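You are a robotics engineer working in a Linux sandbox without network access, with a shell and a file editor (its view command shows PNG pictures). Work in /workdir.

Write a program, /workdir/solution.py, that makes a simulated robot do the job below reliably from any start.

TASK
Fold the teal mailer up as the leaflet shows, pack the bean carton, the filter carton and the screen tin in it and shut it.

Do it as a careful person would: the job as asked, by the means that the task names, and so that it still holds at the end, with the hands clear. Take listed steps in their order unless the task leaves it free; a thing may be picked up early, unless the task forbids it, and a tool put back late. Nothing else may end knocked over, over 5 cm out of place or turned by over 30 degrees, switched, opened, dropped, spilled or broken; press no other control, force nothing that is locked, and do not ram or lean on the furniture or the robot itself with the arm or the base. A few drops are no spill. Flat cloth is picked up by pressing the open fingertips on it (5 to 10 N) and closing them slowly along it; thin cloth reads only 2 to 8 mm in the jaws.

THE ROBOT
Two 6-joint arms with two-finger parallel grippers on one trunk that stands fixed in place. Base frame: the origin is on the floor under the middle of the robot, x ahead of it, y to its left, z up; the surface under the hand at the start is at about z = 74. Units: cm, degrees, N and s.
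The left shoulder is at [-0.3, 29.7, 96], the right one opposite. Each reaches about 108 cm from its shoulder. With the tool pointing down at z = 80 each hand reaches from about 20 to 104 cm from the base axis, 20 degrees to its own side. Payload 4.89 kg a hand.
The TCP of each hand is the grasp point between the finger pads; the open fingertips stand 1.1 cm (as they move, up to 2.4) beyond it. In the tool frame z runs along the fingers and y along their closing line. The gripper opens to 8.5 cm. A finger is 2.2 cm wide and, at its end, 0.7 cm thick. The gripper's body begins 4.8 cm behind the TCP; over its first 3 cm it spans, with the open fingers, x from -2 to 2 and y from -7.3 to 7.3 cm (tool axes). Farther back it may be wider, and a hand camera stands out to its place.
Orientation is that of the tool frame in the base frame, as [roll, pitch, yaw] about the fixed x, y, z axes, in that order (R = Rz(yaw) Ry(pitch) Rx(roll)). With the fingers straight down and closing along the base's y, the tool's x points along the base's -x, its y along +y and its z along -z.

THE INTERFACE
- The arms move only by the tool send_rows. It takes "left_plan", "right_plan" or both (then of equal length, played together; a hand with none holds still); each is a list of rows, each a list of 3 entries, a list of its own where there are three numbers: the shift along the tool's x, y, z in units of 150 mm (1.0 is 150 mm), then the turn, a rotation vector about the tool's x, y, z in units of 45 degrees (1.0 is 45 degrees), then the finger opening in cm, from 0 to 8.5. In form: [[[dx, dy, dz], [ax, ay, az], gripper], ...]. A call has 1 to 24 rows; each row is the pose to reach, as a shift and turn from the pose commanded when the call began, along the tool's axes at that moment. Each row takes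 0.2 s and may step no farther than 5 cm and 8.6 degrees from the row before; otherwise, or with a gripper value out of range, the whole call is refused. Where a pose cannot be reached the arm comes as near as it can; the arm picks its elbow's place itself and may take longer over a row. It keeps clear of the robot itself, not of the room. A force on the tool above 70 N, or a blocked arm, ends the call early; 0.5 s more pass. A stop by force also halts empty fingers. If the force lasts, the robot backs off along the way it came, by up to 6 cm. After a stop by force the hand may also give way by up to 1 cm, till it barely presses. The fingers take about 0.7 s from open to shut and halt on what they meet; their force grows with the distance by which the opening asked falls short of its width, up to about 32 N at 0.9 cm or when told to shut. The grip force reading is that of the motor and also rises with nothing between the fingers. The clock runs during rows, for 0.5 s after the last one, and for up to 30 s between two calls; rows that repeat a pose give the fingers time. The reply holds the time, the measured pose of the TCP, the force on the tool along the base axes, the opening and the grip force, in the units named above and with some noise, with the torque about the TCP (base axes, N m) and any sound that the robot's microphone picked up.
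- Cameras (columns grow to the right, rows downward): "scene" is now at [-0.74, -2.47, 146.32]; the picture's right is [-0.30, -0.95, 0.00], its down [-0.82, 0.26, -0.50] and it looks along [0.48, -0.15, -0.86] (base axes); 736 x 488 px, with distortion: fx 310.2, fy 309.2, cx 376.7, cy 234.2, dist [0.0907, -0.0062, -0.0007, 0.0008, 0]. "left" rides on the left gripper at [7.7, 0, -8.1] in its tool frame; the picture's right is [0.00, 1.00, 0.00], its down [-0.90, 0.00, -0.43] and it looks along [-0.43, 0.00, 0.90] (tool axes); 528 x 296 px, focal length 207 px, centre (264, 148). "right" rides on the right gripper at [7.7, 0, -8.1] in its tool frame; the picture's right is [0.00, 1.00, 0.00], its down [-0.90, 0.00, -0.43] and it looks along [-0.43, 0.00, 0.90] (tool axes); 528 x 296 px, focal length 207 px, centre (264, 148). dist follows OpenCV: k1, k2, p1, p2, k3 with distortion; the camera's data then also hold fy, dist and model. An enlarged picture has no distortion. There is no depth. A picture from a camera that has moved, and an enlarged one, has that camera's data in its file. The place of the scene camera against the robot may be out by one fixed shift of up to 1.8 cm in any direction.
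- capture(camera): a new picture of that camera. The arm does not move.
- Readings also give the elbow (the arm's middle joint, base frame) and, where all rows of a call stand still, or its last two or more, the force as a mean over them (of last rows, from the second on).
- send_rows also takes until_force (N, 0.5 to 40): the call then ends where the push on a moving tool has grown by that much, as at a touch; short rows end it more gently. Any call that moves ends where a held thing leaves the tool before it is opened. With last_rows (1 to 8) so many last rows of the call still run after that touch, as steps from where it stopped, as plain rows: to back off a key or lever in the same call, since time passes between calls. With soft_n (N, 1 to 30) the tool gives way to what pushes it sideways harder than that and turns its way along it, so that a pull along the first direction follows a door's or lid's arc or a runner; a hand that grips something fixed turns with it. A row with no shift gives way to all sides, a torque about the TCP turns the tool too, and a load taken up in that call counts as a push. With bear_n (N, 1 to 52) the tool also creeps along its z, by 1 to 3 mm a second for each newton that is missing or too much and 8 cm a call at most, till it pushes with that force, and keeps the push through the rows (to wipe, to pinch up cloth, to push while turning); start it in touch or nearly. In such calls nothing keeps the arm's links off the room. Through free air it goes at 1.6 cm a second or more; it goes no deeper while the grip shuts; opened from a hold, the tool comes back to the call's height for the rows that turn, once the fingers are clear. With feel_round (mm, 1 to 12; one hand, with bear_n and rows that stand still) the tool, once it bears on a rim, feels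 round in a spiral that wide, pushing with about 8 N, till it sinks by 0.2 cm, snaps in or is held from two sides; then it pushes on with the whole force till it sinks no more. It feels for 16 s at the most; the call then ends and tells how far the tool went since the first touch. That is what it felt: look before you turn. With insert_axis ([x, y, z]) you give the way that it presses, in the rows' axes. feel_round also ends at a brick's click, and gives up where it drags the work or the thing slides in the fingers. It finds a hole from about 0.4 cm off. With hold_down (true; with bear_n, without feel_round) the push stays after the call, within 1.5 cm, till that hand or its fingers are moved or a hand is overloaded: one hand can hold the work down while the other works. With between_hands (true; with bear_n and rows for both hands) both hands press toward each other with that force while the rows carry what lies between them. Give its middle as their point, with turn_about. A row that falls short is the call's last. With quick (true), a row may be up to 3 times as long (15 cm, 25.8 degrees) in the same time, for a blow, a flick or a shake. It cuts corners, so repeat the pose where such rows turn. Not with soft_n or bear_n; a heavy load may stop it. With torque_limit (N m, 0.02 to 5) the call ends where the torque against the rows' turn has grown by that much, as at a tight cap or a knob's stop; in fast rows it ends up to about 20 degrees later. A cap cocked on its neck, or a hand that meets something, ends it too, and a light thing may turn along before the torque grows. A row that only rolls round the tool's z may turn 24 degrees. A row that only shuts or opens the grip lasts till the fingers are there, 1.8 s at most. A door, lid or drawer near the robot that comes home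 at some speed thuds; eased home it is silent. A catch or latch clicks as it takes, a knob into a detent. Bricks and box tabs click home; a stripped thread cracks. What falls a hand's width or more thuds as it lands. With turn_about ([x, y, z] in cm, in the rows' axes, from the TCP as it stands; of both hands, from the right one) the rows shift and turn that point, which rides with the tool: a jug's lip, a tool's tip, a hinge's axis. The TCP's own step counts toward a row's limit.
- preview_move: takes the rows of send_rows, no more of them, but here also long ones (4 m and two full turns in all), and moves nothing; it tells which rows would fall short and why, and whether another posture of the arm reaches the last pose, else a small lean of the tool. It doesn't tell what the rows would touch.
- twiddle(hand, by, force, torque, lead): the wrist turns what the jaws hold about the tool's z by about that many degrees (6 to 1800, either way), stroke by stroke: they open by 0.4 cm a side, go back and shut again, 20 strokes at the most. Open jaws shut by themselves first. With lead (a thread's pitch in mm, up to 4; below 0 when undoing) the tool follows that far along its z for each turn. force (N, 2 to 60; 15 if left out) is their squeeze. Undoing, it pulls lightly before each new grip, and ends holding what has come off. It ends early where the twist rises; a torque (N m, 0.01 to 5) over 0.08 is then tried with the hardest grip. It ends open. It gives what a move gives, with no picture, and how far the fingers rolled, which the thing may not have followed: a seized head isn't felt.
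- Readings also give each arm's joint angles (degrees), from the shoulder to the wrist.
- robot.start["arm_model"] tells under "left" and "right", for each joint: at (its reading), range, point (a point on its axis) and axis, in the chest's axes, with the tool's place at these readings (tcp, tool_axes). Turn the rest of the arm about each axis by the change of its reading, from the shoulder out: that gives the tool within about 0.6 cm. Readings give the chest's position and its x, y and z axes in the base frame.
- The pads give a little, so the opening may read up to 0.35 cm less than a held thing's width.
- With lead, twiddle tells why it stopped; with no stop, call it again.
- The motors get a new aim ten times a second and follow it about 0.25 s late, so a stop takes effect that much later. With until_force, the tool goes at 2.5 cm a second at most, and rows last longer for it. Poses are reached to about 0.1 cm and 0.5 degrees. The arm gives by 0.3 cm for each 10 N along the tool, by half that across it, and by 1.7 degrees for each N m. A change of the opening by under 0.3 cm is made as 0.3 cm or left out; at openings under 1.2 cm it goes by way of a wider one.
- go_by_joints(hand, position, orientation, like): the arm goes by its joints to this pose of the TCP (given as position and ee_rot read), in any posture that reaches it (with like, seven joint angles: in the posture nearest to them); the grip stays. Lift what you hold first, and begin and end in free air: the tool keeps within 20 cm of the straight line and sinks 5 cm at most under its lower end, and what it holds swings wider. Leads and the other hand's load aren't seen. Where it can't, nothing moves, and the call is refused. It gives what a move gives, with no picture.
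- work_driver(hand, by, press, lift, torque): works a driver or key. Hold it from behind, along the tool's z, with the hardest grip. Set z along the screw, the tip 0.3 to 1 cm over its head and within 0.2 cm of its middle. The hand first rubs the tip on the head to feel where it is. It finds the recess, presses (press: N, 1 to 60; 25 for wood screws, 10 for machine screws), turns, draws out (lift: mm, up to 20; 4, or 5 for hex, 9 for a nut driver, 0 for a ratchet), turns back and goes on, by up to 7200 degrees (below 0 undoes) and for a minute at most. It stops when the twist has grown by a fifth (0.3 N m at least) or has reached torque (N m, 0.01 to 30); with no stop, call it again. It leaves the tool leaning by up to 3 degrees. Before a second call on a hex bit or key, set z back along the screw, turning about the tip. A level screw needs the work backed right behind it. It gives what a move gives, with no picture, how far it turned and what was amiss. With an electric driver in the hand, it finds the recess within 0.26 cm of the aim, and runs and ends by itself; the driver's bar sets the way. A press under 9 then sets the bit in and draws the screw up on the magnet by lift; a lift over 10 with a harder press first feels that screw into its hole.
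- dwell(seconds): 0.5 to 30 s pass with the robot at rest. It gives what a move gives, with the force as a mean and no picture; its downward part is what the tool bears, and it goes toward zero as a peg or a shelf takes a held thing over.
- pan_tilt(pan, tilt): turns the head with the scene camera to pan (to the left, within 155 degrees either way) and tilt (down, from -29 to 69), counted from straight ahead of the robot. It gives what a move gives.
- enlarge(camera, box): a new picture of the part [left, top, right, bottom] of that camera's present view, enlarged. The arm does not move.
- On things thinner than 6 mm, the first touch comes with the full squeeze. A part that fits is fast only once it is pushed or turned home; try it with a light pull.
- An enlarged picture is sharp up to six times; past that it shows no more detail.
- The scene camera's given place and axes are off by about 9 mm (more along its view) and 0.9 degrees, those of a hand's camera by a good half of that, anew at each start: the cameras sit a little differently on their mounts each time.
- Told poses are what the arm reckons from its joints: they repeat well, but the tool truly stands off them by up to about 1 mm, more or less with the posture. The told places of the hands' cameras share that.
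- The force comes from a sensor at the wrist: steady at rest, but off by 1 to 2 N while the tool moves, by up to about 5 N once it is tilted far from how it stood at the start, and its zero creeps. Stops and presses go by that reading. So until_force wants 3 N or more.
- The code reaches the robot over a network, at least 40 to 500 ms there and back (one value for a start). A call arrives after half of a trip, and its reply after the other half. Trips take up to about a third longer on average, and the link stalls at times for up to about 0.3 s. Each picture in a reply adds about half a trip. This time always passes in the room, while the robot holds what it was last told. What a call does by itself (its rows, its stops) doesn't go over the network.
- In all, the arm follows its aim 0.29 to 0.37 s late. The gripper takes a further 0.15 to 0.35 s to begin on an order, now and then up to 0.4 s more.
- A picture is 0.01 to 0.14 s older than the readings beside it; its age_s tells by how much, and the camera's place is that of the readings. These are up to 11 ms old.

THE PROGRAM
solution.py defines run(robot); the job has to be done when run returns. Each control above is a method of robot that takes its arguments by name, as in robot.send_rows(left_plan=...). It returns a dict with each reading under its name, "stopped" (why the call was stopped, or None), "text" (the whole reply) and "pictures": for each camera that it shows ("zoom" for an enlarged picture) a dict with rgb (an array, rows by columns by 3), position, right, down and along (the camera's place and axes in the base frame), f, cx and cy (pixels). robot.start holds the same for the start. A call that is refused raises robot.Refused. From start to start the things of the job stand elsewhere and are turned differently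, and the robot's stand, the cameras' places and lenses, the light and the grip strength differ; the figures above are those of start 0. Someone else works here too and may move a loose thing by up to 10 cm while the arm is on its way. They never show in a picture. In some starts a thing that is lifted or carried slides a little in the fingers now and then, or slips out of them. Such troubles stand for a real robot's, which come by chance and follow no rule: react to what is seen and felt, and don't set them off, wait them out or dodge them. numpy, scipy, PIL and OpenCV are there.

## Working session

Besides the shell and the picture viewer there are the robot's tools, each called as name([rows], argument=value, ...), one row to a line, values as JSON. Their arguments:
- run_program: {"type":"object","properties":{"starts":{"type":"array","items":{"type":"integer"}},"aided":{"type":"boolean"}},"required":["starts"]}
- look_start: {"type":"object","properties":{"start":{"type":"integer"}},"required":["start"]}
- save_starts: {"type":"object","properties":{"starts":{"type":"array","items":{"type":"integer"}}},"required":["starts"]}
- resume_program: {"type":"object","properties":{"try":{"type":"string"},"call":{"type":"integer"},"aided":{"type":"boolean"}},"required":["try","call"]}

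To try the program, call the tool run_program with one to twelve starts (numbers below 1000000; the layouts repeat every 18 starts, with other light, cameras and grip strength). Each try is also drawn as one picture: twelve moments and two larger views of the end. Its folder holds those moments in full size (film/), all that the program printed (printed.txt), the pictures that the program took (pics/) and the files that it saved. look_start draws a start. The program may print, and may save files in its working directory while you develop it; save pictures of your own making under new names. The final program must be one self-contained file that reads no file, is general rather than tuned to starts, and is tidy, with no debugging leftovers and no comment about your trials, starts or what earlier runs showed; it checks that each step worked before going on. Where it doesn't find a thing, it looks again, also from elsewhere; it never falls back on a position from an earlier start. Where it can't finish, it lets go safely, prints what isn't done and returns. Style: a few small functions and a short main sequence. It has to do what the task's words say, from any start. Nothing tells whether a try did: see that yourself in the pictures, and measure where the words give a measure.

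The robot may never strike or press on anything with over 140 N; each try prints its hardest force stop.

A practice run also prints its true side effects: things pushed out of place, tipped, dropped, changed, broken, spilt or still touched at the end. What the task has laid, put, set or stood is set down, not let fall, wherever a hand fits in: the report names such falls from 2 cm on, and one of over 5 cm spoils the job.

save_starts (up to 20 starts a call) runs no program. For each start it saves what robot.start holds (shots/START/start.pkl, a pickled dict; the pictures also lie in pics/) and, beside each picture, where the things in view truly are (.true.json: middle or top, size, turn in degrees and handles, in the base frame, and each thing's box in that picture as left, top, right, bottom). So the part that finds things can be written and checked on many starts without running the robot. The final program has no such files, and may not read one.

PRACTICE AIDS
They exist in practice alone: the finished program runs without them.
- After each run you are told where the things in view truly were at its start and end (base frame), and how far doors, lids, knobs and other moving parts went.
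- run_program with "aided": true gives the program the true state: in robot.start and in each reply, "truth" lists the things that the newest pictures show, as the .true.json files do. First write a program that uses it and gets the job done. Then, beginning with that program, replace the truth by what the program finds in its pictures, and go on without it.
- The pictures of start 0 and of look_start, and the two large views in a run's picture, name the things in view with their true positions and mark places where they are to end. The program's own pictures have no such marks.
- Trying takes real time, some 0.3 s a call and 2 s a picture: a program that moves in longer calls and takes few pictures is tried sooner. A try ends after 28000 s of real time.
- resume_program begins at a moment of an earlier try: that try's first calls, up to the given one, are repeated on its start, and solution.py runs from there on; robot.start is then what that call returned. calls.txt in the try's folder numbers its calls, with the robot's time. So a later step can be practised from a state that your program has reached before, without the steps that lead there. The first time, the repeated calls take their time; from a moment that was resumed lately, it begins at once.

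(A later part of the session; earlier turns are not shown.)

```bash
cd /workdir; cat > dev/mont.py <<'EOF'
import sys,glob,os
from PIL import Image, ImageDraw
import numpy as np
def mont(files, out, cols=2, scale=1.0, gain=1.0):
    ims=[Image.open(f).convert('RGB') for f in files]
    if gain!=1: ims=[Image.fromarray((255*(np.array(i)/255.)**(1/gain)).astype('uint8')) for i in ims]
    w=int(max(i.width for i in ims)*scale); h=int(max(i.height for i in ims)*scale)
    W=Image.new('RGB',(w*cols,h*((len(ims)+cols-1)//cols)))
    for k,(i,f) in enumerate(zip(ims,files)):
        s=min(w/i.width,h/i.height)
        i=i.resize((int(i.width*s),int(i.height*s)),Image.LANCZOS)
        ImageDraw.Draw(i).text((3,3),os.path.basename(f),fill=(255,255,0))
        W.paste(i,((k%cols)*w,(k//cols)*h))
    W.save(out)
if __name__=='__main__':
    mont(sys.argv[4:], sys.argv[1], int(sys.argv[2]), float(sys.argv[3]), 1.35)
EOF
ls runs/004_start8/pics/*.png; cd runs/004_start8/pics; python3 /workdir/dev/mont.py /tmp/a.png 2 1 006_zoom.png 007_zoom.png 008_zoom.png 021_zoom.png; python3 /workdir/dev/mont.py /tmp/b.png 2 1.4 01[0-6]*.png
```

```text
runs/004_start8/pics/000_left.png
runs/004_start8/pics/000_right.png
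runs/004_start8/pics/000_scene.png
runs/004_start8/pics/005_scene.png
runs/004_start8/pics/006_zoom.png
runs/004_start8/pics/007_zoom.png
runs/004_start8/pics/008_zoom.png
runs/004_start8/pics/010_left.png
runs/004_start8/pics/012_zoom.png
runs/004_start8/pics/013_zoom.png
runs/004_start8/pics/014_zoom.png
runs/004_start8/pics/015_zoom.png
runs/004_start8/pics/016_zoom.png
runs/004_start8/pics/017_zoom.png
runs/004_start8/pics/022_scene.png
runs/004_start8/pics/023_zoom.pngTraceback (most recent call last):
  File "/workdir/dev/mont.py", line 16, in <module>
    mont(sys.argv[4:], sys.argv[1], int(sys.argv[2]), float(sys.argv[3]), 1.35)
    ~~~~^^^^^^^^^^^^^^^^^^^^^^^^^^^^^^^^^^^^^^^^^^^^^^^^^^^^^^^^^^^^^^^^^^^^^^^
  File "/workdir/dev/mont.py", line 5, in mont
    ims=[Image.open(f).convert('RGB') for f in files]
         ~~~~~~~~~~^^^
    fp = builtins.open(filename, "rb")
FileNotFoundError: [Errno 2] No such file or directory: '021_zoom.png'
```

View /tmp/a.png

```text
The path /tmp/a.png does not exist. Please provide a valid path.
```

View /tmp/b.png

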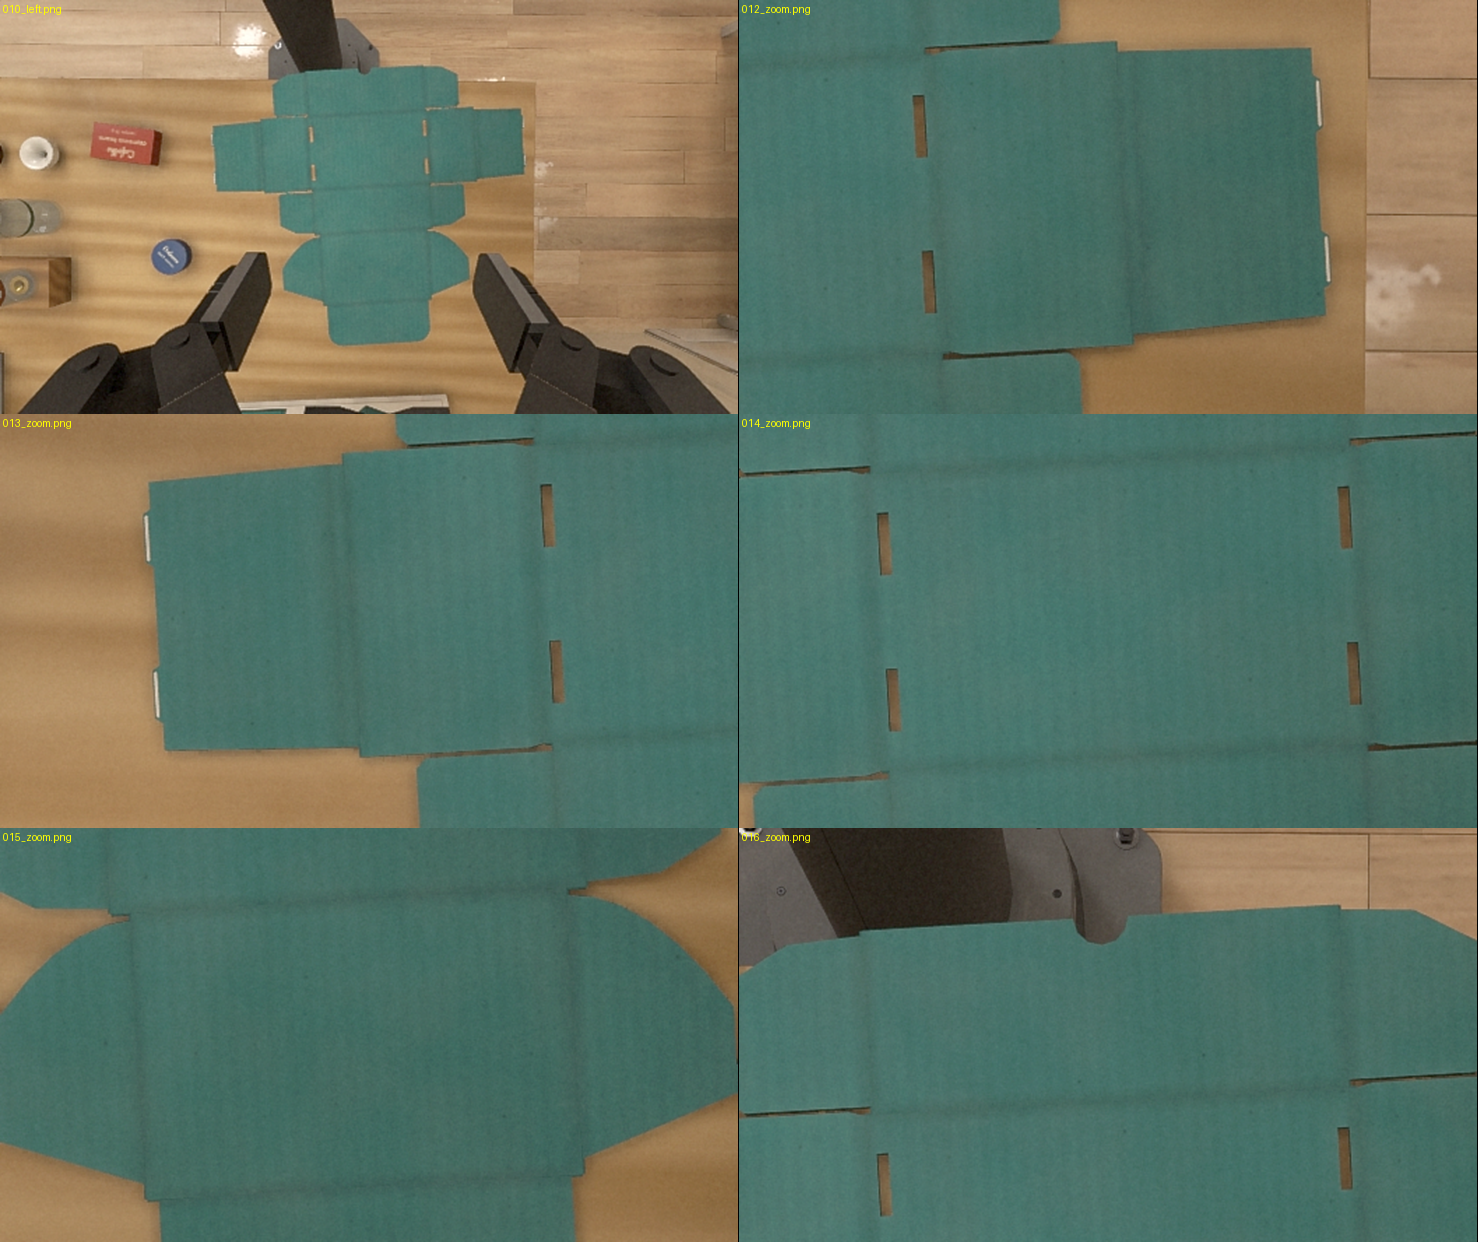

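```bash
cd /workdir/runs/004_start8/pics; python3 /workdir/dev/mont.py /tmp/a.png 2 1.1 006_zoom.png 007_zoom.png 008_zoom.png 023_zoom.png
```

```text
(no output)
```

View /tmp/a.png

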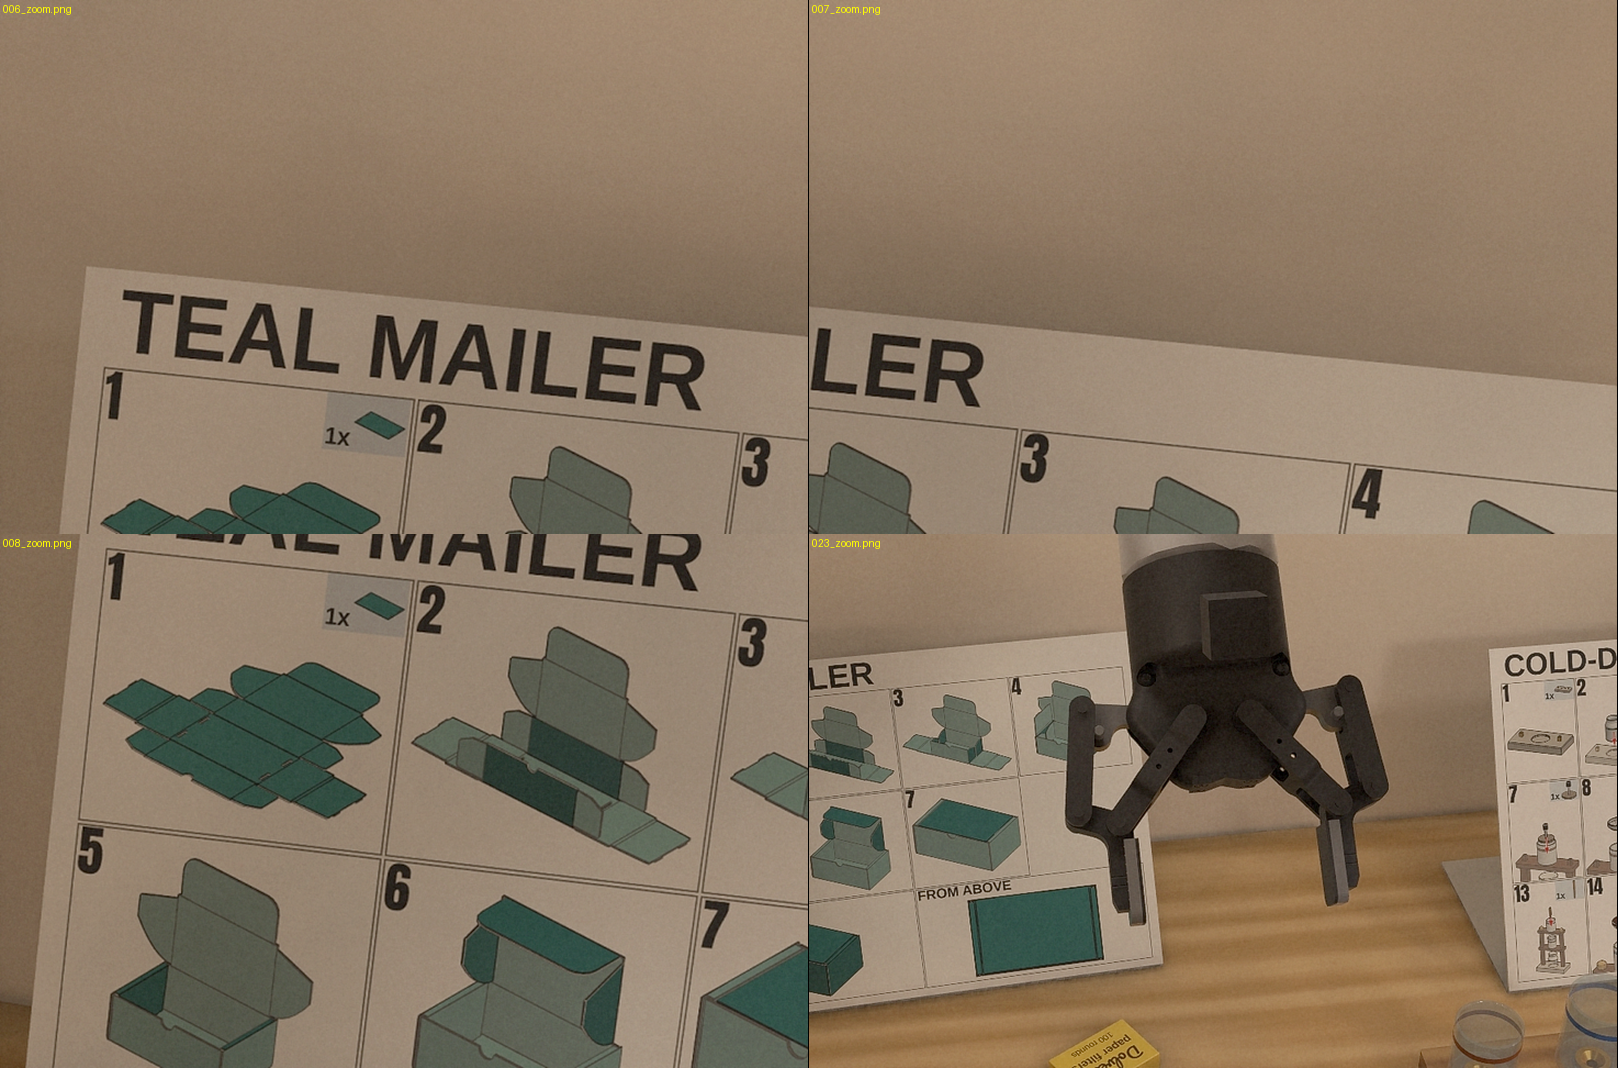

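```bash
cd /workdir; cat > dev/base.py <<'EOF'
import numpy as np
import cv2
from scipy.spatial.transform import Rotation as Rot
np.set_printoptions(precision=2, suppress=True, linewidth=200)
HANDS=('left','right')
def rot_of(e): return Rot.from_euler('xyz', e, degrees=True).as_matrix()
def turn(axis, deg): return Rot.from_euler(axis, deg, degrees=True).as_matrix()
def unit(v): v=np.array(v,float); return v/np.linalg.norm(v)
def sind(a): return np.sin(np.radians(a))
def cosd(a): return np.cos(np.radians(a))
DOWN = rot_of([180,0,180])
def tipz(gap): return 1.1+1.3*np.sqrt(max(0,1-(gap/8.5)**2))

class Rig:
    def __init__(s, robot):
        s.r = robot; s.last = robot.start
        s.pose={}; s.gap={}
        for h in HANDS:
            s.sync(h); s.gap[h]=min(8.5,max(0,float(robot.start[h+'_finger_gap'])))
        s.O=np.zeros(3); s.F=np.eye(3)
    def frame(s, x, y, yaw, z=74.0):
        s.O=np.array([x,y,z]); s.F=turn('z',yaw)
    def sync(s,h):
        s.pose[h]=(np.array(s.last[h+'_position'],float), rot_of(s.last[h+'_ee_rot']))
    def force(s,h): return s.F.T@np.array(s.last[h+'_wrist_force'])
    def where(s,h,off=(0,0,2.4)):
        R=rot_of(s.last[h+'_ee_rot'])
        return s.F.T@(np.array(s.last[h+'_position'])+R@np.array(off)-s.O)
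    def world(s,p,R,off=(0,0,2.4)):
        Rw=s.F@R
        return s.O+s.F@np.array(p,float)-Rw@np.array(off), Rw
    def play(s, paths, step=4.0, astep=7.5, **kw):
        """paths: hand -> list of (p, R, gap) in base frame, equal length"""
        cur={h:(*s.pose[h],s.gap[h]) for h in paths}
        dense={h:[] for h in paths}
        for k in range(len(next(iter(paths.values())))):
            n=1
            for h in paths:
                p,R,g=paths[h][k]; p0,R0,_=cur[h]
                n=max(n,int(np.ceil(np.linalg.norm(p-p0)/step)),int(np.ceil(np.degrees(Rot.from_matrix(R0.T@R).magnitude())/astep)))
            for h in paths:
                p,R,g=paths[h][k]; p0,R0,g0=cur[h]; rv=Rot.from_matrix(R0.T@R).as_rotvec()
                dense[h]+=[(p0+(p-p0)*i/n, R0@Rot.from_rotvec(rv*i/n).as_matrix(), g) for i in range(1,n+1)]
                cur[h]=(p,R,g)
        N=len(next(iter(dense.values())))
        for i in range(0,N,24):
            plans={}
            for h in paths:
                pa,Ra=s.pose[h]
                plans[h+'_plan']=[[list(Ra.T@(q-pa)/15), list(Rot.from_matrix(Ra.T@Q).as_rotvec(degrees=True)/45), float(g)] for q,Q,g in dense[h][i:i+24]]
            s.last=s.r.send_rows(**plans,**kw)
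            for h in paths:
                q,Q,g=dense[h][i:i+24][-1]; s.pose[h]=(q,Q); s.gap[h]=g
            if s.last['stopped'] or 'bear_n' in kw:
                if s.last['stopped']: print('   stopped:',s.last['stopped'])
                for h in paths: s.sync(h)
                if s.last['stopped']: break
        return s.last
    def go(s,h,p,R,gap=None,off=(0,0,2.4),**kw):
        gap=s.gap[h] if gap is None else gap
        return s.play({h:[(*s.world(p,R,off),gap)]},**kw)
    def path(s,h,pts,gap=None,off=(0,0,2.4),**kw):
        gap=s.gap[h] if gap is None else gap
        return s.play({h:[(*s.world(p,R,off),gap) for p,R in pts]},**kw)
    def shift(s,h,d,gap=None,**kw):
        gap=s.gap[h] if gap is None else gap
        return s.play({h:[(s.pose[h][0]+s.F@np.array(d,float),s.pose[h][1],gap)]},**kw)
    def log(s,tag,h,off=(0,0,2.4)):
        print(tag,h[0],'t',s.last['time'],'tip',s.where(h,off),'F',s.force(h),'gap',s.last[h+'_finger_gap'])
def proj(pic, P):
    d = np.array(P,float)-np.array(pic['position'])
    x, y = d@pic['right']/(d@pic['along']), d@pic['down']/(d@pic['along'])
    k = pic.get('dist', [0]*5); r2=x*x+y*y; s=1+k[0]*r2+k[1]*r2*r2
    return np.array([pic['cx']+pic['f']*x*s, pic['cy']+pic.get('fy',pic['f'])*y*s])
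def zoom(robot, cam, pic, P, w):
    u = proj(pic,P); H,W=pic['rgb'].shape[:2]; h=w*H/W
    u=np.clip(u,[w/2,h/2],[W-w/2,H-h/2])
    return robot.enlarge(camera=cam, box=[int(u[0]-w/2),int(u[1]-h/2),int(u[0]+w/2),int(u[1]+h/2)])
def things(r):
    t=r['truth']
    t=t['things'] if isinstance(t,dict) else t
    return {th['name']:th for th in t}
def angles(r):
    t=things(r)
    m=t.get('teal mailer',{})
    return ' '.join(f"{''.join(w[0] for w in n.split()[2:])}={th['now']:.0f}" for n,th in sorted(t.items()) if 'now' in th and 'mailer' in n)+f" | {m.get('centre')} {m.get('yaw')} tilt {m.get('tilt')}"
EOF
cat dev/base.py > solution.py; cat >> solution.py <<'EOF'

def run(robot):
    g = Rig(robot)
    m=things(robot.start)['teal mailer']
    g.frame(m['centre'][0],m['centre'][1],m['yaw']+90)
    pic=robot.start['pictures']['scene']
    look=lambda: print(angles(zoom(robot,'scene',pic,g.O+[0,0,4],220)))
    RL=turn('x',-25)@turn('z',-90)@DOWN
    g.go('left',[2,5,8],RL,0)
    g.go('left',[2,5,-1],RL,until_force=4); g.log('touch','left')
    r=g.shift('left',[0,0,0],bear_n=15,hold_down=True); g.log('hold','left'); print(r['text'][:300])
    RR=turn('z',90)@DOWN
    g.go('right',[-14.8,-5,12],RR,0)
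    g.go('right',[-14.8,-5,2],RR,0)
    g.go('right',[-14.8,-5,-1],RR,until_force=3); g.log('touch','right')
    z=g.where('right')[2]
    g.go('right',[-14.8,-5,z+0.12],RR); g.log('off','right')
    for x in np.arange(-14.3,-13.4,0.1):
        g.go('right',[x,-5,z+0.12],RR); g.log('edge %.1f'%x,'right')
        if g.force('right')[0]<-5: break
    look()
    r0=-5.9-x
    for a in range(3,31,3):
        g.go('right',[-5.9-0.7-(r0-0.7)*cosd(a),-5,z+0.12+7.3*sind(a)],RR); g.log('arc %d'%a,'right')
        if a in (9,30): look()
    print(angles(g.last))
    g.shift('right',[-2,0,0]); print(angles(g.last)); look()
EOF
```

```text
(no output)
```

run_program(starts=[12], aided=true)

```text
start 12: the program ran to its end; ended at 44 s after 32 calls; force stops 0; side effects: gift box is still touched; picture: runs/005_start12/film.png
truly, at the start (base frame, cm): teal mailer middle [52.1, 4.2, 74.1], turned -87.0 degrees; bean carton middle [39.0, -19.2, 74.9], turned -98.0 degrees; teal mailer inside top [52.5, 4.2, 74.3], turned -87.0 degrees; filter carton middle [69.1, -28.7, 74.8], turned -165.0 degrees; screen tin middle [54.0, -29.8, 74.8], turned -68.0 degrees; brew glass middle [65.1, -38.5, 79.0], turned -90.0 degrees; teal mailer back wall middle [61.6, 4.7, 74.1], turned to -0.0 degrees (shut 90.0, open 0.0); coffee flask middle [55.1, -38.6, 77.9], turned -90.0 degrees; water tank middle [65.1, -47.7, 79.6], turned -90.0 degrees; teal mailer left back ear middle [60.8, 16.8, 74.1], turned to 0.0 degrees (shut 90.0, open 0.0); teal mailer lid middle [71.0, 5.3, 74.1], turned to -0.0 degrees (shut 90.0, open 0.0); teal mailer left lid wing middle [70.3, 16.7, 74.1], turned to 0.0 degrees (shut 90.0, open 0.0); glass rack middle [65.1, -43.1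, 75.7], turned -90.0 degrees; teal mailer left outer wall middle [51.3, 17.6, 74.1], turned to -0.0 degrees (shut 90.0, open 0.0); teal mailer right back ear middle [62.2, -7.4, 74.1], turned to 0.0 degrees (shut 90.0, open 0.0); teal mailer right lid wing middle [71.7, -6.1, 74.1], turned to 0.0 degrees (shut 90.0, open 0.0)
truly, at the end (base frame, cm): teal mailer middle [52.2, 4.0, 74.1], turned -87.0 degrees; bean carton middle [39.0, -19.2, 74.9], turned -98.0 degrees; teal mailer inside top [52.6, 4.1, 74.3], turned -87.0 degrees; filter carton middle [69.1, -28.7, 74.8], turned -165.0 degrees; screen tin middle [54.0, -29.8, 74.8], turned -68.0 degrees; teal mailer left outer wall middle [51.4, 17.5, 74.1], turned to 0.0 degrees (shut 90.0, open 0.0); teal mailer front wall middle [42.7, 3.5, 74.2], turned to 0.0 degrees (shut 90.0, open 0.0); teal mailer back wall middle [61.7, 4.6, 74.1], turned to 0.0 degrees (shut 90.0, open 0.0); teal mailer left back ear middle [60.8, 16.7, 74.2], turned to 0.0 degrees (shut 90.0, open 0.0); teal mailer right front ear middle [43.5, -8.7, 74.2], turned to -0.0 degrees (shut 90.0, open 0.0); teal mailer left wall top middle [51.1, 21.5, 74.2], turned to -0.0 degrees (shut 90.0, open 0.0); teal mailer left front ear middle [42.0, 15.6, 74.2], turned to 0.0 degrees (shut 90.0, open 0.0); teal mailer left inner wall middle [50.9, 25.4, 74.2], turned to -0.0 degrees (shut 90.0, open 0.0); teal mailer left lid wing middle [70.4, 16.6, 74.1], turned to 0.0 degrees (shut 90.0, open 0.0); teal mailer right outer wall middle [53.0, -9.4, 74.2], turned to 0.0 degrees (shut 90.0, open 0.0); teal mailer lid middle [71.1, 5.2, 74.2], turned to -0.0 degrees (shut 90.0, open 0.0)
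truly, parts that move: teal mailer back wall turns from 90 (shut) to 0 (open) degrees: -0 at the start, -0 to -0 on the way, 0 at the end; teal mailer left back ear turns from 90 (shut) to 0 (open) degrees: 0 at the start, 0 to 0 on the way, 0 at the end; teal mailer lid turns from 90 (shut) to 0 (open) degrees: -0 at the start, -0 to -0 on the way, -0 at the end; teal mailer left lid wing turns from 90 (shut) to 0 (open) degrees: 0 at the start, 0 to 0 on the way, 0 at the end; teal mailer left outer wall turns from 90 (shut) to 0 (open) degrees: -0 at the start, -0 to -0 on the way, 0 at the end; teal mailer right back ear turns from 90 (shut) to 0 (open) degrees: 0 at the start, 0 to 0 on the way, 0 at the end; teal mailer right lid wing turns from 90 (shut) to 0 (open) degrees: 0 at the start, 0 to 0 on the way, 0 at the end; teal mailer left wall top turns from 90 (shut) to 0 (open) degrees: 0 at the start, 0 to 0 on the way, -0 at the end
: 0.0
left_gripper_force: 30.1
left_joint angles: [9.7, 31.0, 0.0, 120.9, 157.6, 65.8, -76.0]
left_elb
   stopped: stopped in row 1 (right hand): the force on the tool changed by as much as was asked; the commanded pose now lies on the row's line, as far along as the tool got
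touch r t 16.1 tip [-14.82  -5.04  -0.03] F [0.9  0.05 1.4 ] gap 0.0
off r t 17.3 tip [-14.77  -5.03   0.09] F [0.11 0.19 0.1 ] gap 0.0
edge -14.3 r t 18.4 tip [-14.26  -5.01   0.09] F [-0.49  0.13  0.1 ] gap 0.0
edge -14.2 r t 19.6 tip [-14.2   -5.03   0.11] F [-0.27  0.52  0.2 ] gap 0.0
edge -14.1 r t 20.8 tip [-14.12  -5.02   0.12] F [-0.66  0.84 -0.1 ] gap 0.0
edge -14.0 r t 22.0 tip [-13.99  -5.03   0.07] F [ 0.02  0.3  -0.5 ] gap 0.0
edge -13.9 r t 23.1 tip [-13.89  -5.04   0.08] F [-0.28  0.32 -0.6 ] gap 0.0
edge -13.8 r t 24.3 tip [-13.83  -5.06   0.09] F [-0.38  0.32 -0.6 ] gap 0.0
edge -13.7 r t 25.4 tip [-13.7   -5.06   0.13] F [-0.29  0.22 -0.2 ] gap 0.0
edge -13.6 r t 26.6 tip [-13.61  -5.     0.15] F [-1.17  0.56  1.6 ] gap 0.0
edge -13.5 r t 27.8 tip [-13.58  -5.     0.19] F [-2.08  0.41  3.  ] gap 0.0
edge -13.4 r t 28.9 tip [-13.43  -5.03   0.23] F [-2.19  0.31  3.1 ] gap 0.0
bw=0 fw=-0 lbe=0 lfe=0 liw=-0 llw=0 low=0 lwt=-0 l=-0 rfe=0 row=0 | [52.2, 4.0, 74.1] -87.0 tilt 0
arc 3 r t 30.6 tip [-13.39  -5.03   0.47] F [ 0.71  0.16 -0.1 ] gap 0.0
arc 6 r t 31.8 tip [-13.31  -5.06   0.82] F [ 0.42  0.38 -0.4 ] gap 0.0
arc 9 r t 32.9 tip [-13.27  -5.07   1.24] F [ 0.21  0.19 -0.4 ] gap 0.0
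bw=0 fw=0 lbe=0 lfe=0 liw=-0 llw=0 low=0 lwt=-0 l=-0 rfe=0 row=0 | [52.2, 4.0, 74.1] -87.0 tilt 0
arc 12 r t 34.6 tip [-13.26  -5.09   1.59] F [-0.4   0.02  0.  ] gap 0.0
arc 15 r t 35.8 tip [-13.17  -5.08   1.98] F [-0.1   0.01 -0.4 ] gap 0.0
arc 18 r t 36.9 tip [-13.06  -5.09   2.38] F [-0.18  0.31 -0.4 ] gap 0.0
arc 21 r t 38.1 tip [-12.95  -4.99   2.69] F [-0.1   0.01 -0.5 ] gap 0.0
arc 24 r t 39.2 tip [-12.8   -5.02   3.06] F [0.43 0.48 0.  ] gap 0.0
arc 27 r t 40.4 tip [-12.65  -5.01   3.36] F [-0.08  0.4  -0.2 ] gap 0.0
arc 30 r t 41.6 tip [-12.46  -5.04   3.68] F [ 0.41  0.18 -0.3 ] gap 0.0
bw=0 fw=0 lbe=0 lfe=0 liw=-0 llw=0 low=0 lwt=-0 l=-0 rfe=-0 row=0 | [52.2, 4.0, 74.1] -87.0 tilt 0
bw=0 fw=0 lbe=0 lfe=0 liw=-0 llw=0 low=0 lwt=-0 l=-0 rfe=-0 row=0 | [52.2, 4.0, 74.1] -87.0 tilt 0
bw=0 fw=0 lbe=0 lfe=0 liw=-0 llw=0 low=0 lwt=-0 l=-0 rfe=-0 row=0 | [52.2, 4.0, 74.1] -87.0 tilt 0
bw=0 fw=0 lbe=0 lfe=0 liw=-0 llw=0 low=0 lwt=-0 l=-0 rfe=-0 row=0 | [52.2, 4.0, 74.1] -87.0 tilt 0
```

```bash
cd /workdir/runs/005_start12; head -c 900 printed.txt; cat calls.txt | head -8; ls -la --time-style=full-iso . pics | head -40; cd pics; python3 /workdir/dev/mont.py /tmp/a.png 2 1 *zoom.png; python3 -c "import mujoco" 
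```

```text
   stopped: stopped in row 3 (left hand): the force on the tool changed by as much as was asked; the commanded pose now lies on the row's line, as far along as the tool got
touch l t 7.5 tip [1.99 4.94 0.71] F [ 0.49 -0.13  0.1 ] gap 0.0
hold l t 8.7 tip [2.02 4.89 0.69] F [-1.06  4.56  9.5 ] gap 0.0
time: 8.7
left_position: [53.81, 10.19, 76.87]
left_ee_rot: [-179.9, 24.8, 93.1]
left_wrist_force: [-1.3, 4.5, 9.5]
left_still pressing with: 15
left_wrist_torque: [0.03, 0.06, 0.01]
left_finger_gap: 0.0
left_gripper_force: 30.1
left_joint angles: [9.7, 31.0, 0.0, 120.9, 157.6, 65.8, -76.0]
left_elb
   stopped: stopped in row 1 (right hand): the force on the tool changed by as much as was asked; the commanded pose now lies on the row's line, as far along as the tool got
touch r t 16.1 tip [-14.82  -5.04  -0.03] F [0.9  0.05 1.4 ] gap 0.0
off r t 17.3 tip [-14.77  -5.03   0.09] F [0.11 0.19 01 3.3 s send_rows
2 7.5 s send_rows
3 8.7 s send_rows
4 12.4 s send_rows
5 13.9 s send_rows
6 16.1 s send_rows
7 17.3 s send_rows
8 18.4 s send_rows
.:
total 1288
drwxr-xr-x 4 agent agent    4096 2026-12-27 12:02:23.208199132 +0000 .
drwxr-xr-x 6 agent agent    4096 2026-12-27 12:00:02.152205467 +0000 ..
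-rw-r--r-- 1 agent agent     620 1970-01-01 00:00:00.000000000 +0000 calls.txt
drwxr-xr-x 2 agent agent    4096 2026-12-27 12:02:23.196199133 +0000 film
-rw-r--r-- 1 agent agent 1283329 1970-01-01 00:00:00.000000000 +0000 film.png
drwxr-xr-x 2 agent agent    4096 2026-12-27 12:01:48.915709611 +0000 pics
-rw-r--r-- 1 agent agent    3000 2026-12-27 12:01:48.936200671 +0000 printed.txt
-rw-r--r-- 1 agent agent    5493 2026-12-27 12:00:02.160455688 +0000 solution.py

pics:
total 2692
drwxr-xr-x 2 agent agent   4096 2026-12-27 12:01:48.915709611 +0000 .
drwxr-xr-x 4 agent agent   4096 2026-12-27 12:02:23.208199132 +0000 ..
-rw-r--r-- 1 agent agent    192 1970-01-01 00:00:00.000000000 +0000 000_left.json
-rw-r--r-- 1 agent agent 203526 1970-01-01 00:00:00.000000000 +0000 000_left.png
-rw-r--r-- 1 agent agent    191 1970-01-01 00:00:00.000000000 +0000 000_right.json
-rw-r--r-- 1 agent agent 230391 1970-01-01 00:00:00.000000000 +0000 000_right.png
-rw-r--r-- 1 agent agent    272 1970-01-01 00:00:00.000000000 +0000 000_scene.json
-rw-r--r-- 1 agent agent 470102 1970-01-01 00:00:00.000000000 +0000 000_scene.png
-rw-r--r-- 1 agent agent    195 1970-01-01 00:00:00.000000000 +0000 022_zoom.json
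-rw-r--r-- 1 agent agent 452507 1970-01-01 00:00:00.000000000 +0000 022_zoom.png
-rw-r--r-- 1 agent agent    194 1970-01-01 00:00:00.000000000 +0000 027_zoom.json
-rw-r--r-- 1 agent agent 451486 1970-01-01 00:00:00.000000000 +0000 027_zoom.png
-rw-r--r-- 1 agent agent    194 1970-01-01 00:00:00.000000000 +0000 037_zoom.json
-rw-r--r-- 1 agent agent 449607 1970-01-01 00:00:00.000000000 +0000 037_zoom.png
-rw-r--r-- 1 agent agent    194 1970-01-01 00:00:00.000000000 +0000 039_zoom.json
-rw-r--r-- 1 agent agent 448760 1970-01-01 00:00:00.000000000 +0000 039_zoom.png
```

View /tmp/a.png

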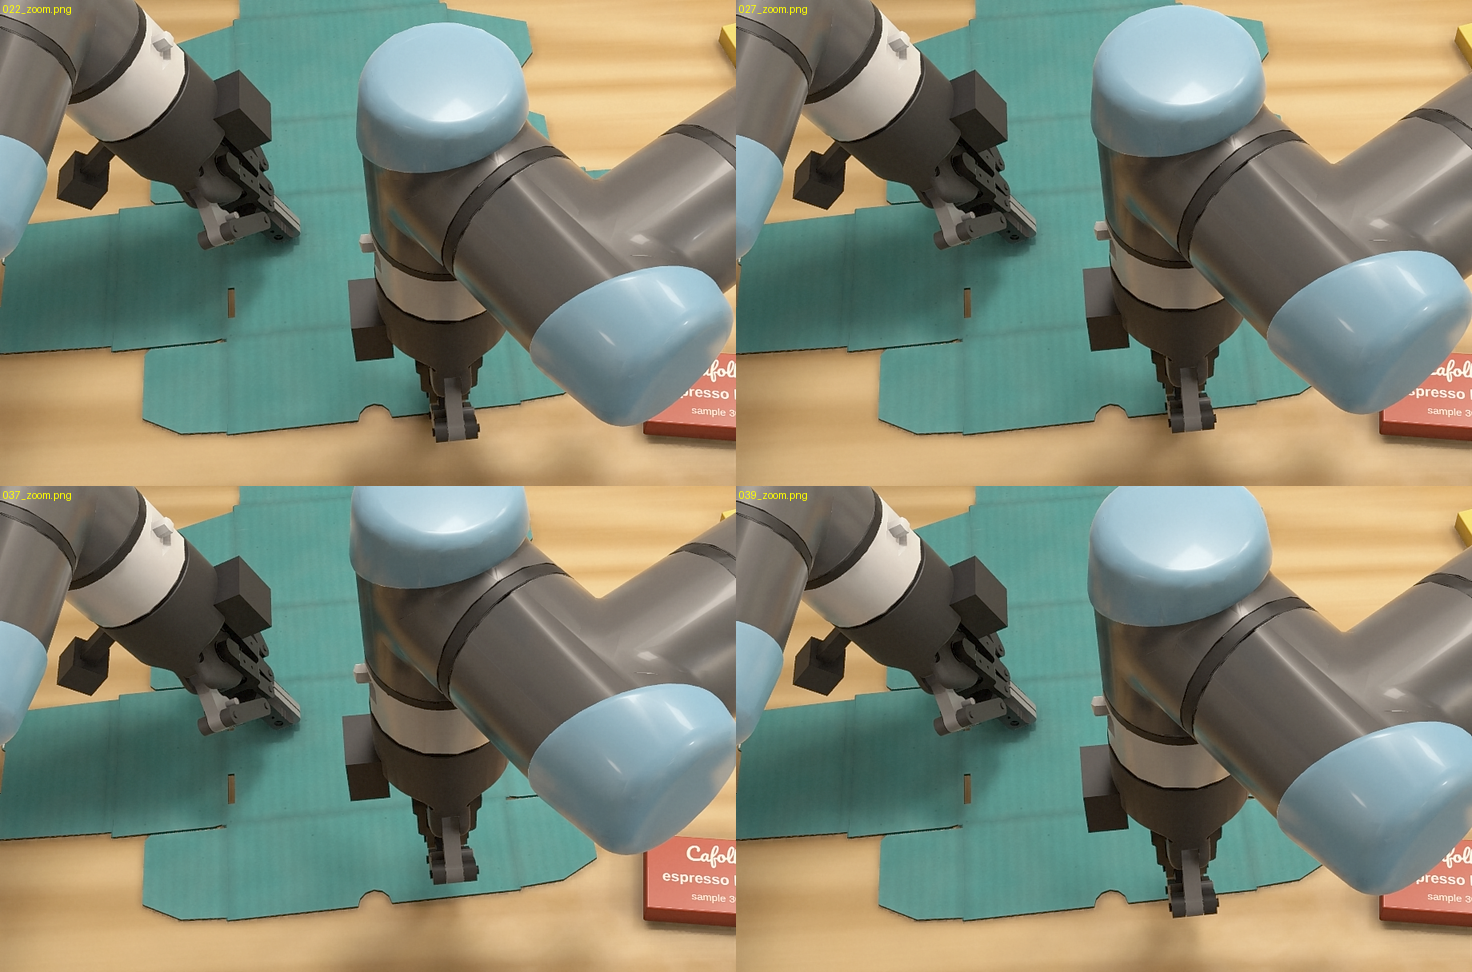

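```bash
cd /workdir; python3 -c "import mujoco; print('mujoco', mujoco.__version__)" 2>&1; which gcc g++ cc; python3 -c "import matplotlib; print(matplotlib.__version__)" 2>&1; python3 -c "import numba" 2>&1 | tail -1
```

```text
mujoco 3.10.0
Traceback (most recent call last):
  File "<string>", line 1, in <module>
    import matplotlib; print(matplotlib.__version__)
    ^^^^^^^^^^^^^^^^^
ModuleNotFoundError: No module named 'matplotlib'
ModuleNotFoundError: No module named 'numba'which: no gcc in (/usr/local/sbin:/usr/local/bin:/usr/sbin:/usr/bin:/sbin:/bin)
which: no g++ in (/usr/local/sbin:/usr/local/bin:/usr/sbin:/usr/bin:/sbin:/bin)
which: no cc in (/usr/local/sbin:/usr/local/bin:/usr/sbin:/usr/bin:/sbin:/bin)
```

```bash
cd /workdir; cat dev/base.py > solution.py; cat >> solution.py <<'EOF'

def run(robot):
    g = Rig(robot)
    # right hand hangs still, left camera looks at it level from the left
    P=np.array([50,-8,100.])
    Rc=turn('x',-90+0)@turn('z',90)@DOWN      # z along -y
    Rc=turn('x',-90+25.5)@turn('z',-90)@DOWN
    Rc=turn('x',-55)@turn('z',90)@DOWN
    print(Rc)
    cam=np.array([7.7,0,-8.1]); along=Rc@np.array([-0.43,0,0.9]); print(along)
    g.play({'left':[(P-along*24-Rc@cam,Rc,8.5)],'right':[(P,DOWN,0)]})
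    for R,gap in ((DOWN,0),(turn('z',90)@DOWN,0),(turn('z',90)@DOWN,3),(turn('z',90)@DOWN,8.5)):
        r=g.play({'right':[(P,R,gap)]})
        print(r['right_position'],r['right_ee_rot'],r['right_finger_gap'])
        pic=robot.capture(camera='left')['pictures']['left']
        if gap==0: zoom(robot,'left',pic,P,88)
        elif gap==3: zoom(robot,'left',pic,P,88)
        else: zoom(robot,'left',pic,P+[4.25,0,0],88)
        zoom(robot,'left',pic,P+[0,0,6],330)
EOF
```

```text
(no output)
```

run_program(starts=[12], aided=true)

```text
start 12: the program ran to its end; ended at 18 s after 17 calls; force stops 0; side effects: none; picture: runs/006_start12/film.png
truly, at the start (base frame, cm): teal mailer middle [52.1, 4.2, 74.1], turned -87.0 degrees; bean carton middle [39.0, -19.2, 74.9], turned -98.0 degrees; teal mailer inside top [52.5, 4.2, 74.3], turned -87.0 degrees; filter carton middle [69.1, -28.7, 74.8], turned -165.0 degrees; screen tin middle [54.0, -29.8, 74.8], turned -68.0 degrees; brew glass middle [65.1, -38.5, 79.0], turned -90.0 degrees; teal mailer back wall middle [61.6, 4.7, 74.1], turned to -0.0 degrees (shut 90.0, open 0.0); coffee flask middle [55.1, -38.6, 77.9], turned -90.0 degrees; water tank middle [65.1, -47.7, 79.6], turned -90.0 degrees; teal mailer left back ear middle [60.8, 16.8, 74.1], turned to 0.0 degrees (shut 90.0, open 0.0); teal mailer lid middle [71.0, 5.3, 74.1], turned to -0.0 degrees (shut 90.0, open 0.0); teal mailer left lid wing middle [70.3, 16.7, 74.1], turned to 0.0 degrees (shut 90.0, open 0.0); glass rack middle [65.1, -43.1, 75.7], turned -90.0 degrees; teal mailer left outer wall middle [51.3, 17.6, 74.1], turned to -0.0 degrees (shut 90.0, open 0.0); teal mailer right back ear middle [62.2,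 -7.4, 74.1], turned to 0.0 degrees (shut 90.0, open 0.0); teal mailer right lid wing middle [71.7, -6.1, 74.1], turned to 0.0 degrees (shut 90.0, open 0.0)
truly, at the end (base frame, cm): teal mailer middle [52.1, 4.2, 74.1], turned -87.0 degrees; bean carton middle [39.0, -19.2, 74.9], turned -98.0 degrees; teal mailer inside top [52.5, 4.2, 74.3], turned -87.0 degrees; filter carton middle [69.1, -28.7, 74.8], turned -165.0 degrees; screen tin middle [54.0, -29.8, 74.8], turned -68.0 degrees; teal mailer right outer wall middle [52.9, -9.3, 74.1], turned to -0.0 degrees (shut 90.0, open 0.0); teal mailer right wall top middle [53.1, -13.3, 74.1], turned to 0.0 degrees (shut 90.0, open 0.0); teal mailer right front ear middle [43.4, -8.5, 74.1], turned to -0.0 degrees (shut 90.0, open 0.0); teal mailer right inner wall middle [53.4, -17.2, 74.1], turned to 0.0 degrees (shut 90.0, open 0.0); teal mailer right back ear middle [62.2, -7.4, 74.1], turned to 0.0 degrees (shut 90.0, open 0.0); teal mailer front wall middle [42.6, 3.6, 74.1], turned to -0.0 degrees (shut 90.0, open 0.0); teal mailer back wall middle [61.6, 4.7, 74.1], turned to -0.0 degrees (shut 90.0, open 0.0); teal mailer right lid wing middle [71.7, -6.1, 74.1], turned to 0.0 degrees (shut 90.0, open 0.0); teal mailer lid middle [71.0, 5.3, 74.1], turned to -0.0 degrees (shut 90.0, open 0.0); teal mailer left front ear middle [42.0, 15.7, 74.1], turned to -0.0 degrees (shut 90.0, open 0.0); teal mailer left outer wall middle [51.3, 17.6, 74.1], turned to -0.0 degrees (shut 90.0, open 0.0)
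truly, parts that move: teal mailer back wall turns from 90 (shut) to 0 (open) degrees: -0 at the start, -0 to -0 on the way, -0 at the end; teal mailer left back ear turns from 90 (shut) to 0 (open) degrees: 0 at the start, 0 to 0 on the way, 0 at the end; teal mailer lid turns from 90 (shut) to 0 (open) degrees: -0 at the start, -0 to -0 on the way, -0 at the end; teal mailer left lid wing turns from 90 (shut) to 0 (open) degrees: 0 at the start, 0 to 0 on the way, 0 at the end; teal mailer left outer wall turns from 90 (shut) to 0 (open) degrees: -0 at the start, -0 to -0 on the way, -0 at the end; teal mailer right back ear turns from 90 (shut) to 0 (open) degrees: 0 at the start, 0 to 0 on the way, 0 at the end; teal mailer right lid wing turns from 90 (shut) to 0 (open) degrees: 0 at the start, 0 to 0 on the way, 0 at the end; teal mailer right outer wall turns from 90 (shut) to 0 (open) degrees: -0 at the start, -0 to -0 on the way, -0 at the end
[[-0.   -1.   -0.  ]
 [-0.57  0.   -0.82]
 [ 0.82 -0.   -0.57]]
[ 0.   -0.49 -0.87]
[49.97, -8.04, 99.93] [-179.8, 0.0, -180.0] 0.0
[49.98, -8.02, 99.95] [-179.9, 0.1, -90.1] 0.0
[49.98, -8.02, 99.95] [-179.9, 0.1, -90.2] 3.0
[49.98, -8.02, 99.95] [-179.9, 0.1, -90.2] 8.52
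```

```bash
cd /workdir/runs/006*/pics;  python3 /workdir/dev/mont.py /tmp/a.png 2 1.4 *zoom.png
```

```text
(no output)
```

View /tmp/a.png

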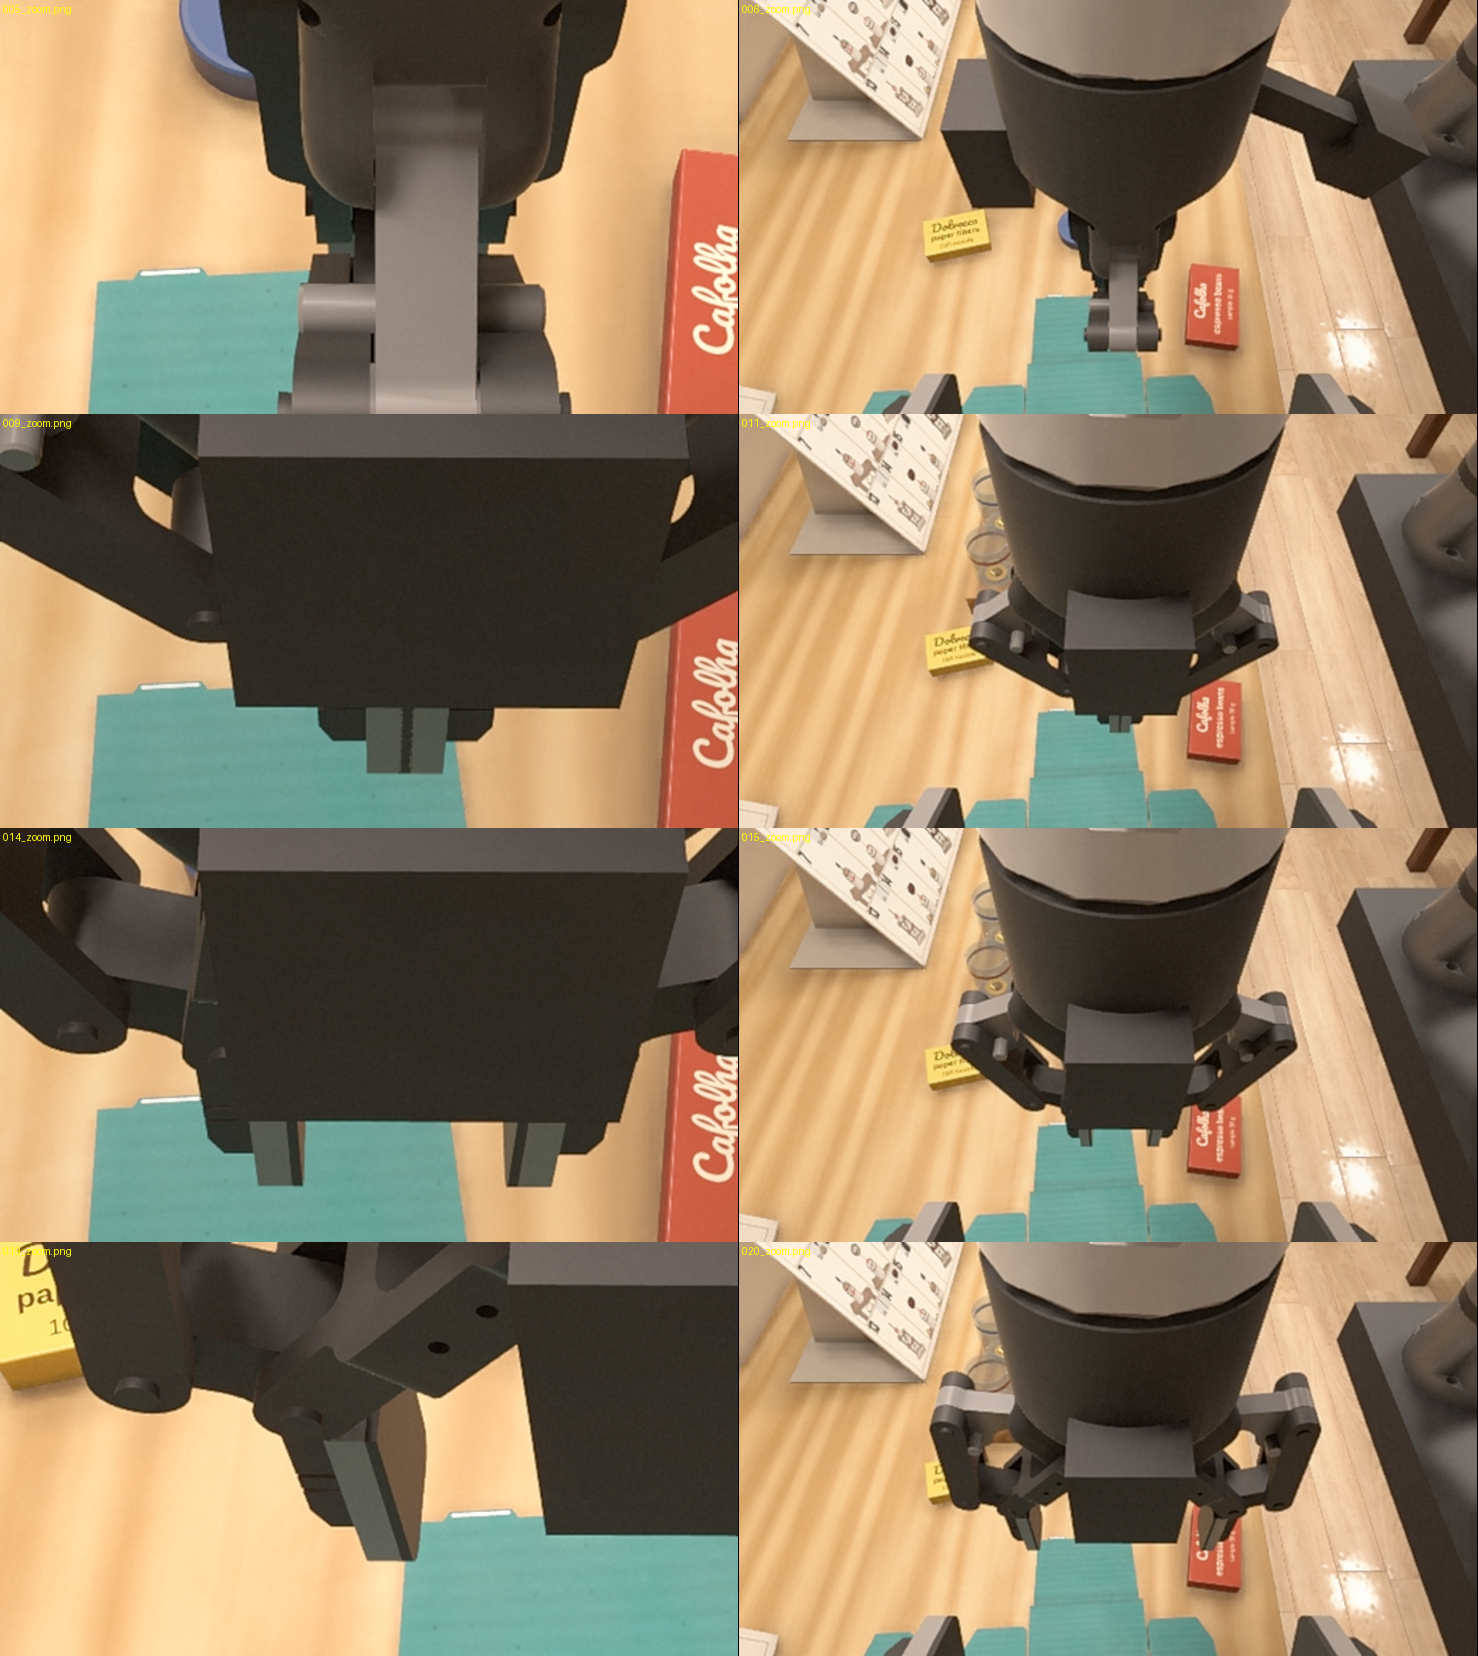

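```bash
cd /workdir; cat dev/base.py > solution.py; cat >> solution.py <<'EOF'

def run(robot):
    g = Rig(robot)
    m=things(robot.start)['teal mailer']
    g.frame(m['centre'][0],m['centre'][1],m['yaw']+90)
    pic=robot.start['pictures']['scene']
    look=lambda: print(angles(zoom(robot,'scene',pic,g.O+[0,0,4],220)))
    RL=turn('x',-25)@turn('z',-90)@DOWN
    g.go('left',[2,7,2],RL,0)
    g.go('left',[2,7,-1],RL,until_force=4); g.log('touch','left')
    r=g.shift('left',[0,0,0],bear_n=15,hold_down=True); g.log('hold','left')
    R90=turn('z',90)@DOWN   # tool y = -x
    V=[('outer',R90,0,(0,-0.75,2.4)),
       ('side',DOWN,0,(-1.1,0,2.4)),
       ('inner',turn('y',-4)@R90,8.5,(0,4.25,1.1))]
    first=True
    for name,R,gap,off in V:
        if first: g.go('right',[-14,-5,12],R,gap,off)
        g.go('right',[-13.8,-5,0.8],R,gap,off)
        g.go('right',[-13.8,-5,-1],R,gap,off,until_force=3); g.log(name+' touch','right',off)
        z=g.where('right',off)[2]
        g.go('right',[-12.5,-5,z],R,gap,off,until_force=6); g.log(name+' edge','right',off)
        g.shift('right',[0,0,0]); g.log(name+' rest','right',off)
        x=g.where('right',off)[0]
        if first: look(); first=False
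        for a in (2,5,10):
            g.go('right',[x+0.08+7.2*(1-cosd(a)),-5,z+7.2*sind(a)],R,gap,off); g.log('arc %d'%a,'right',off); print(angles(g.last))
        look()
        g.shift('right',[-1,0,0.5]); print(angles(g.last))
EOF
```

```text
(no output)
```

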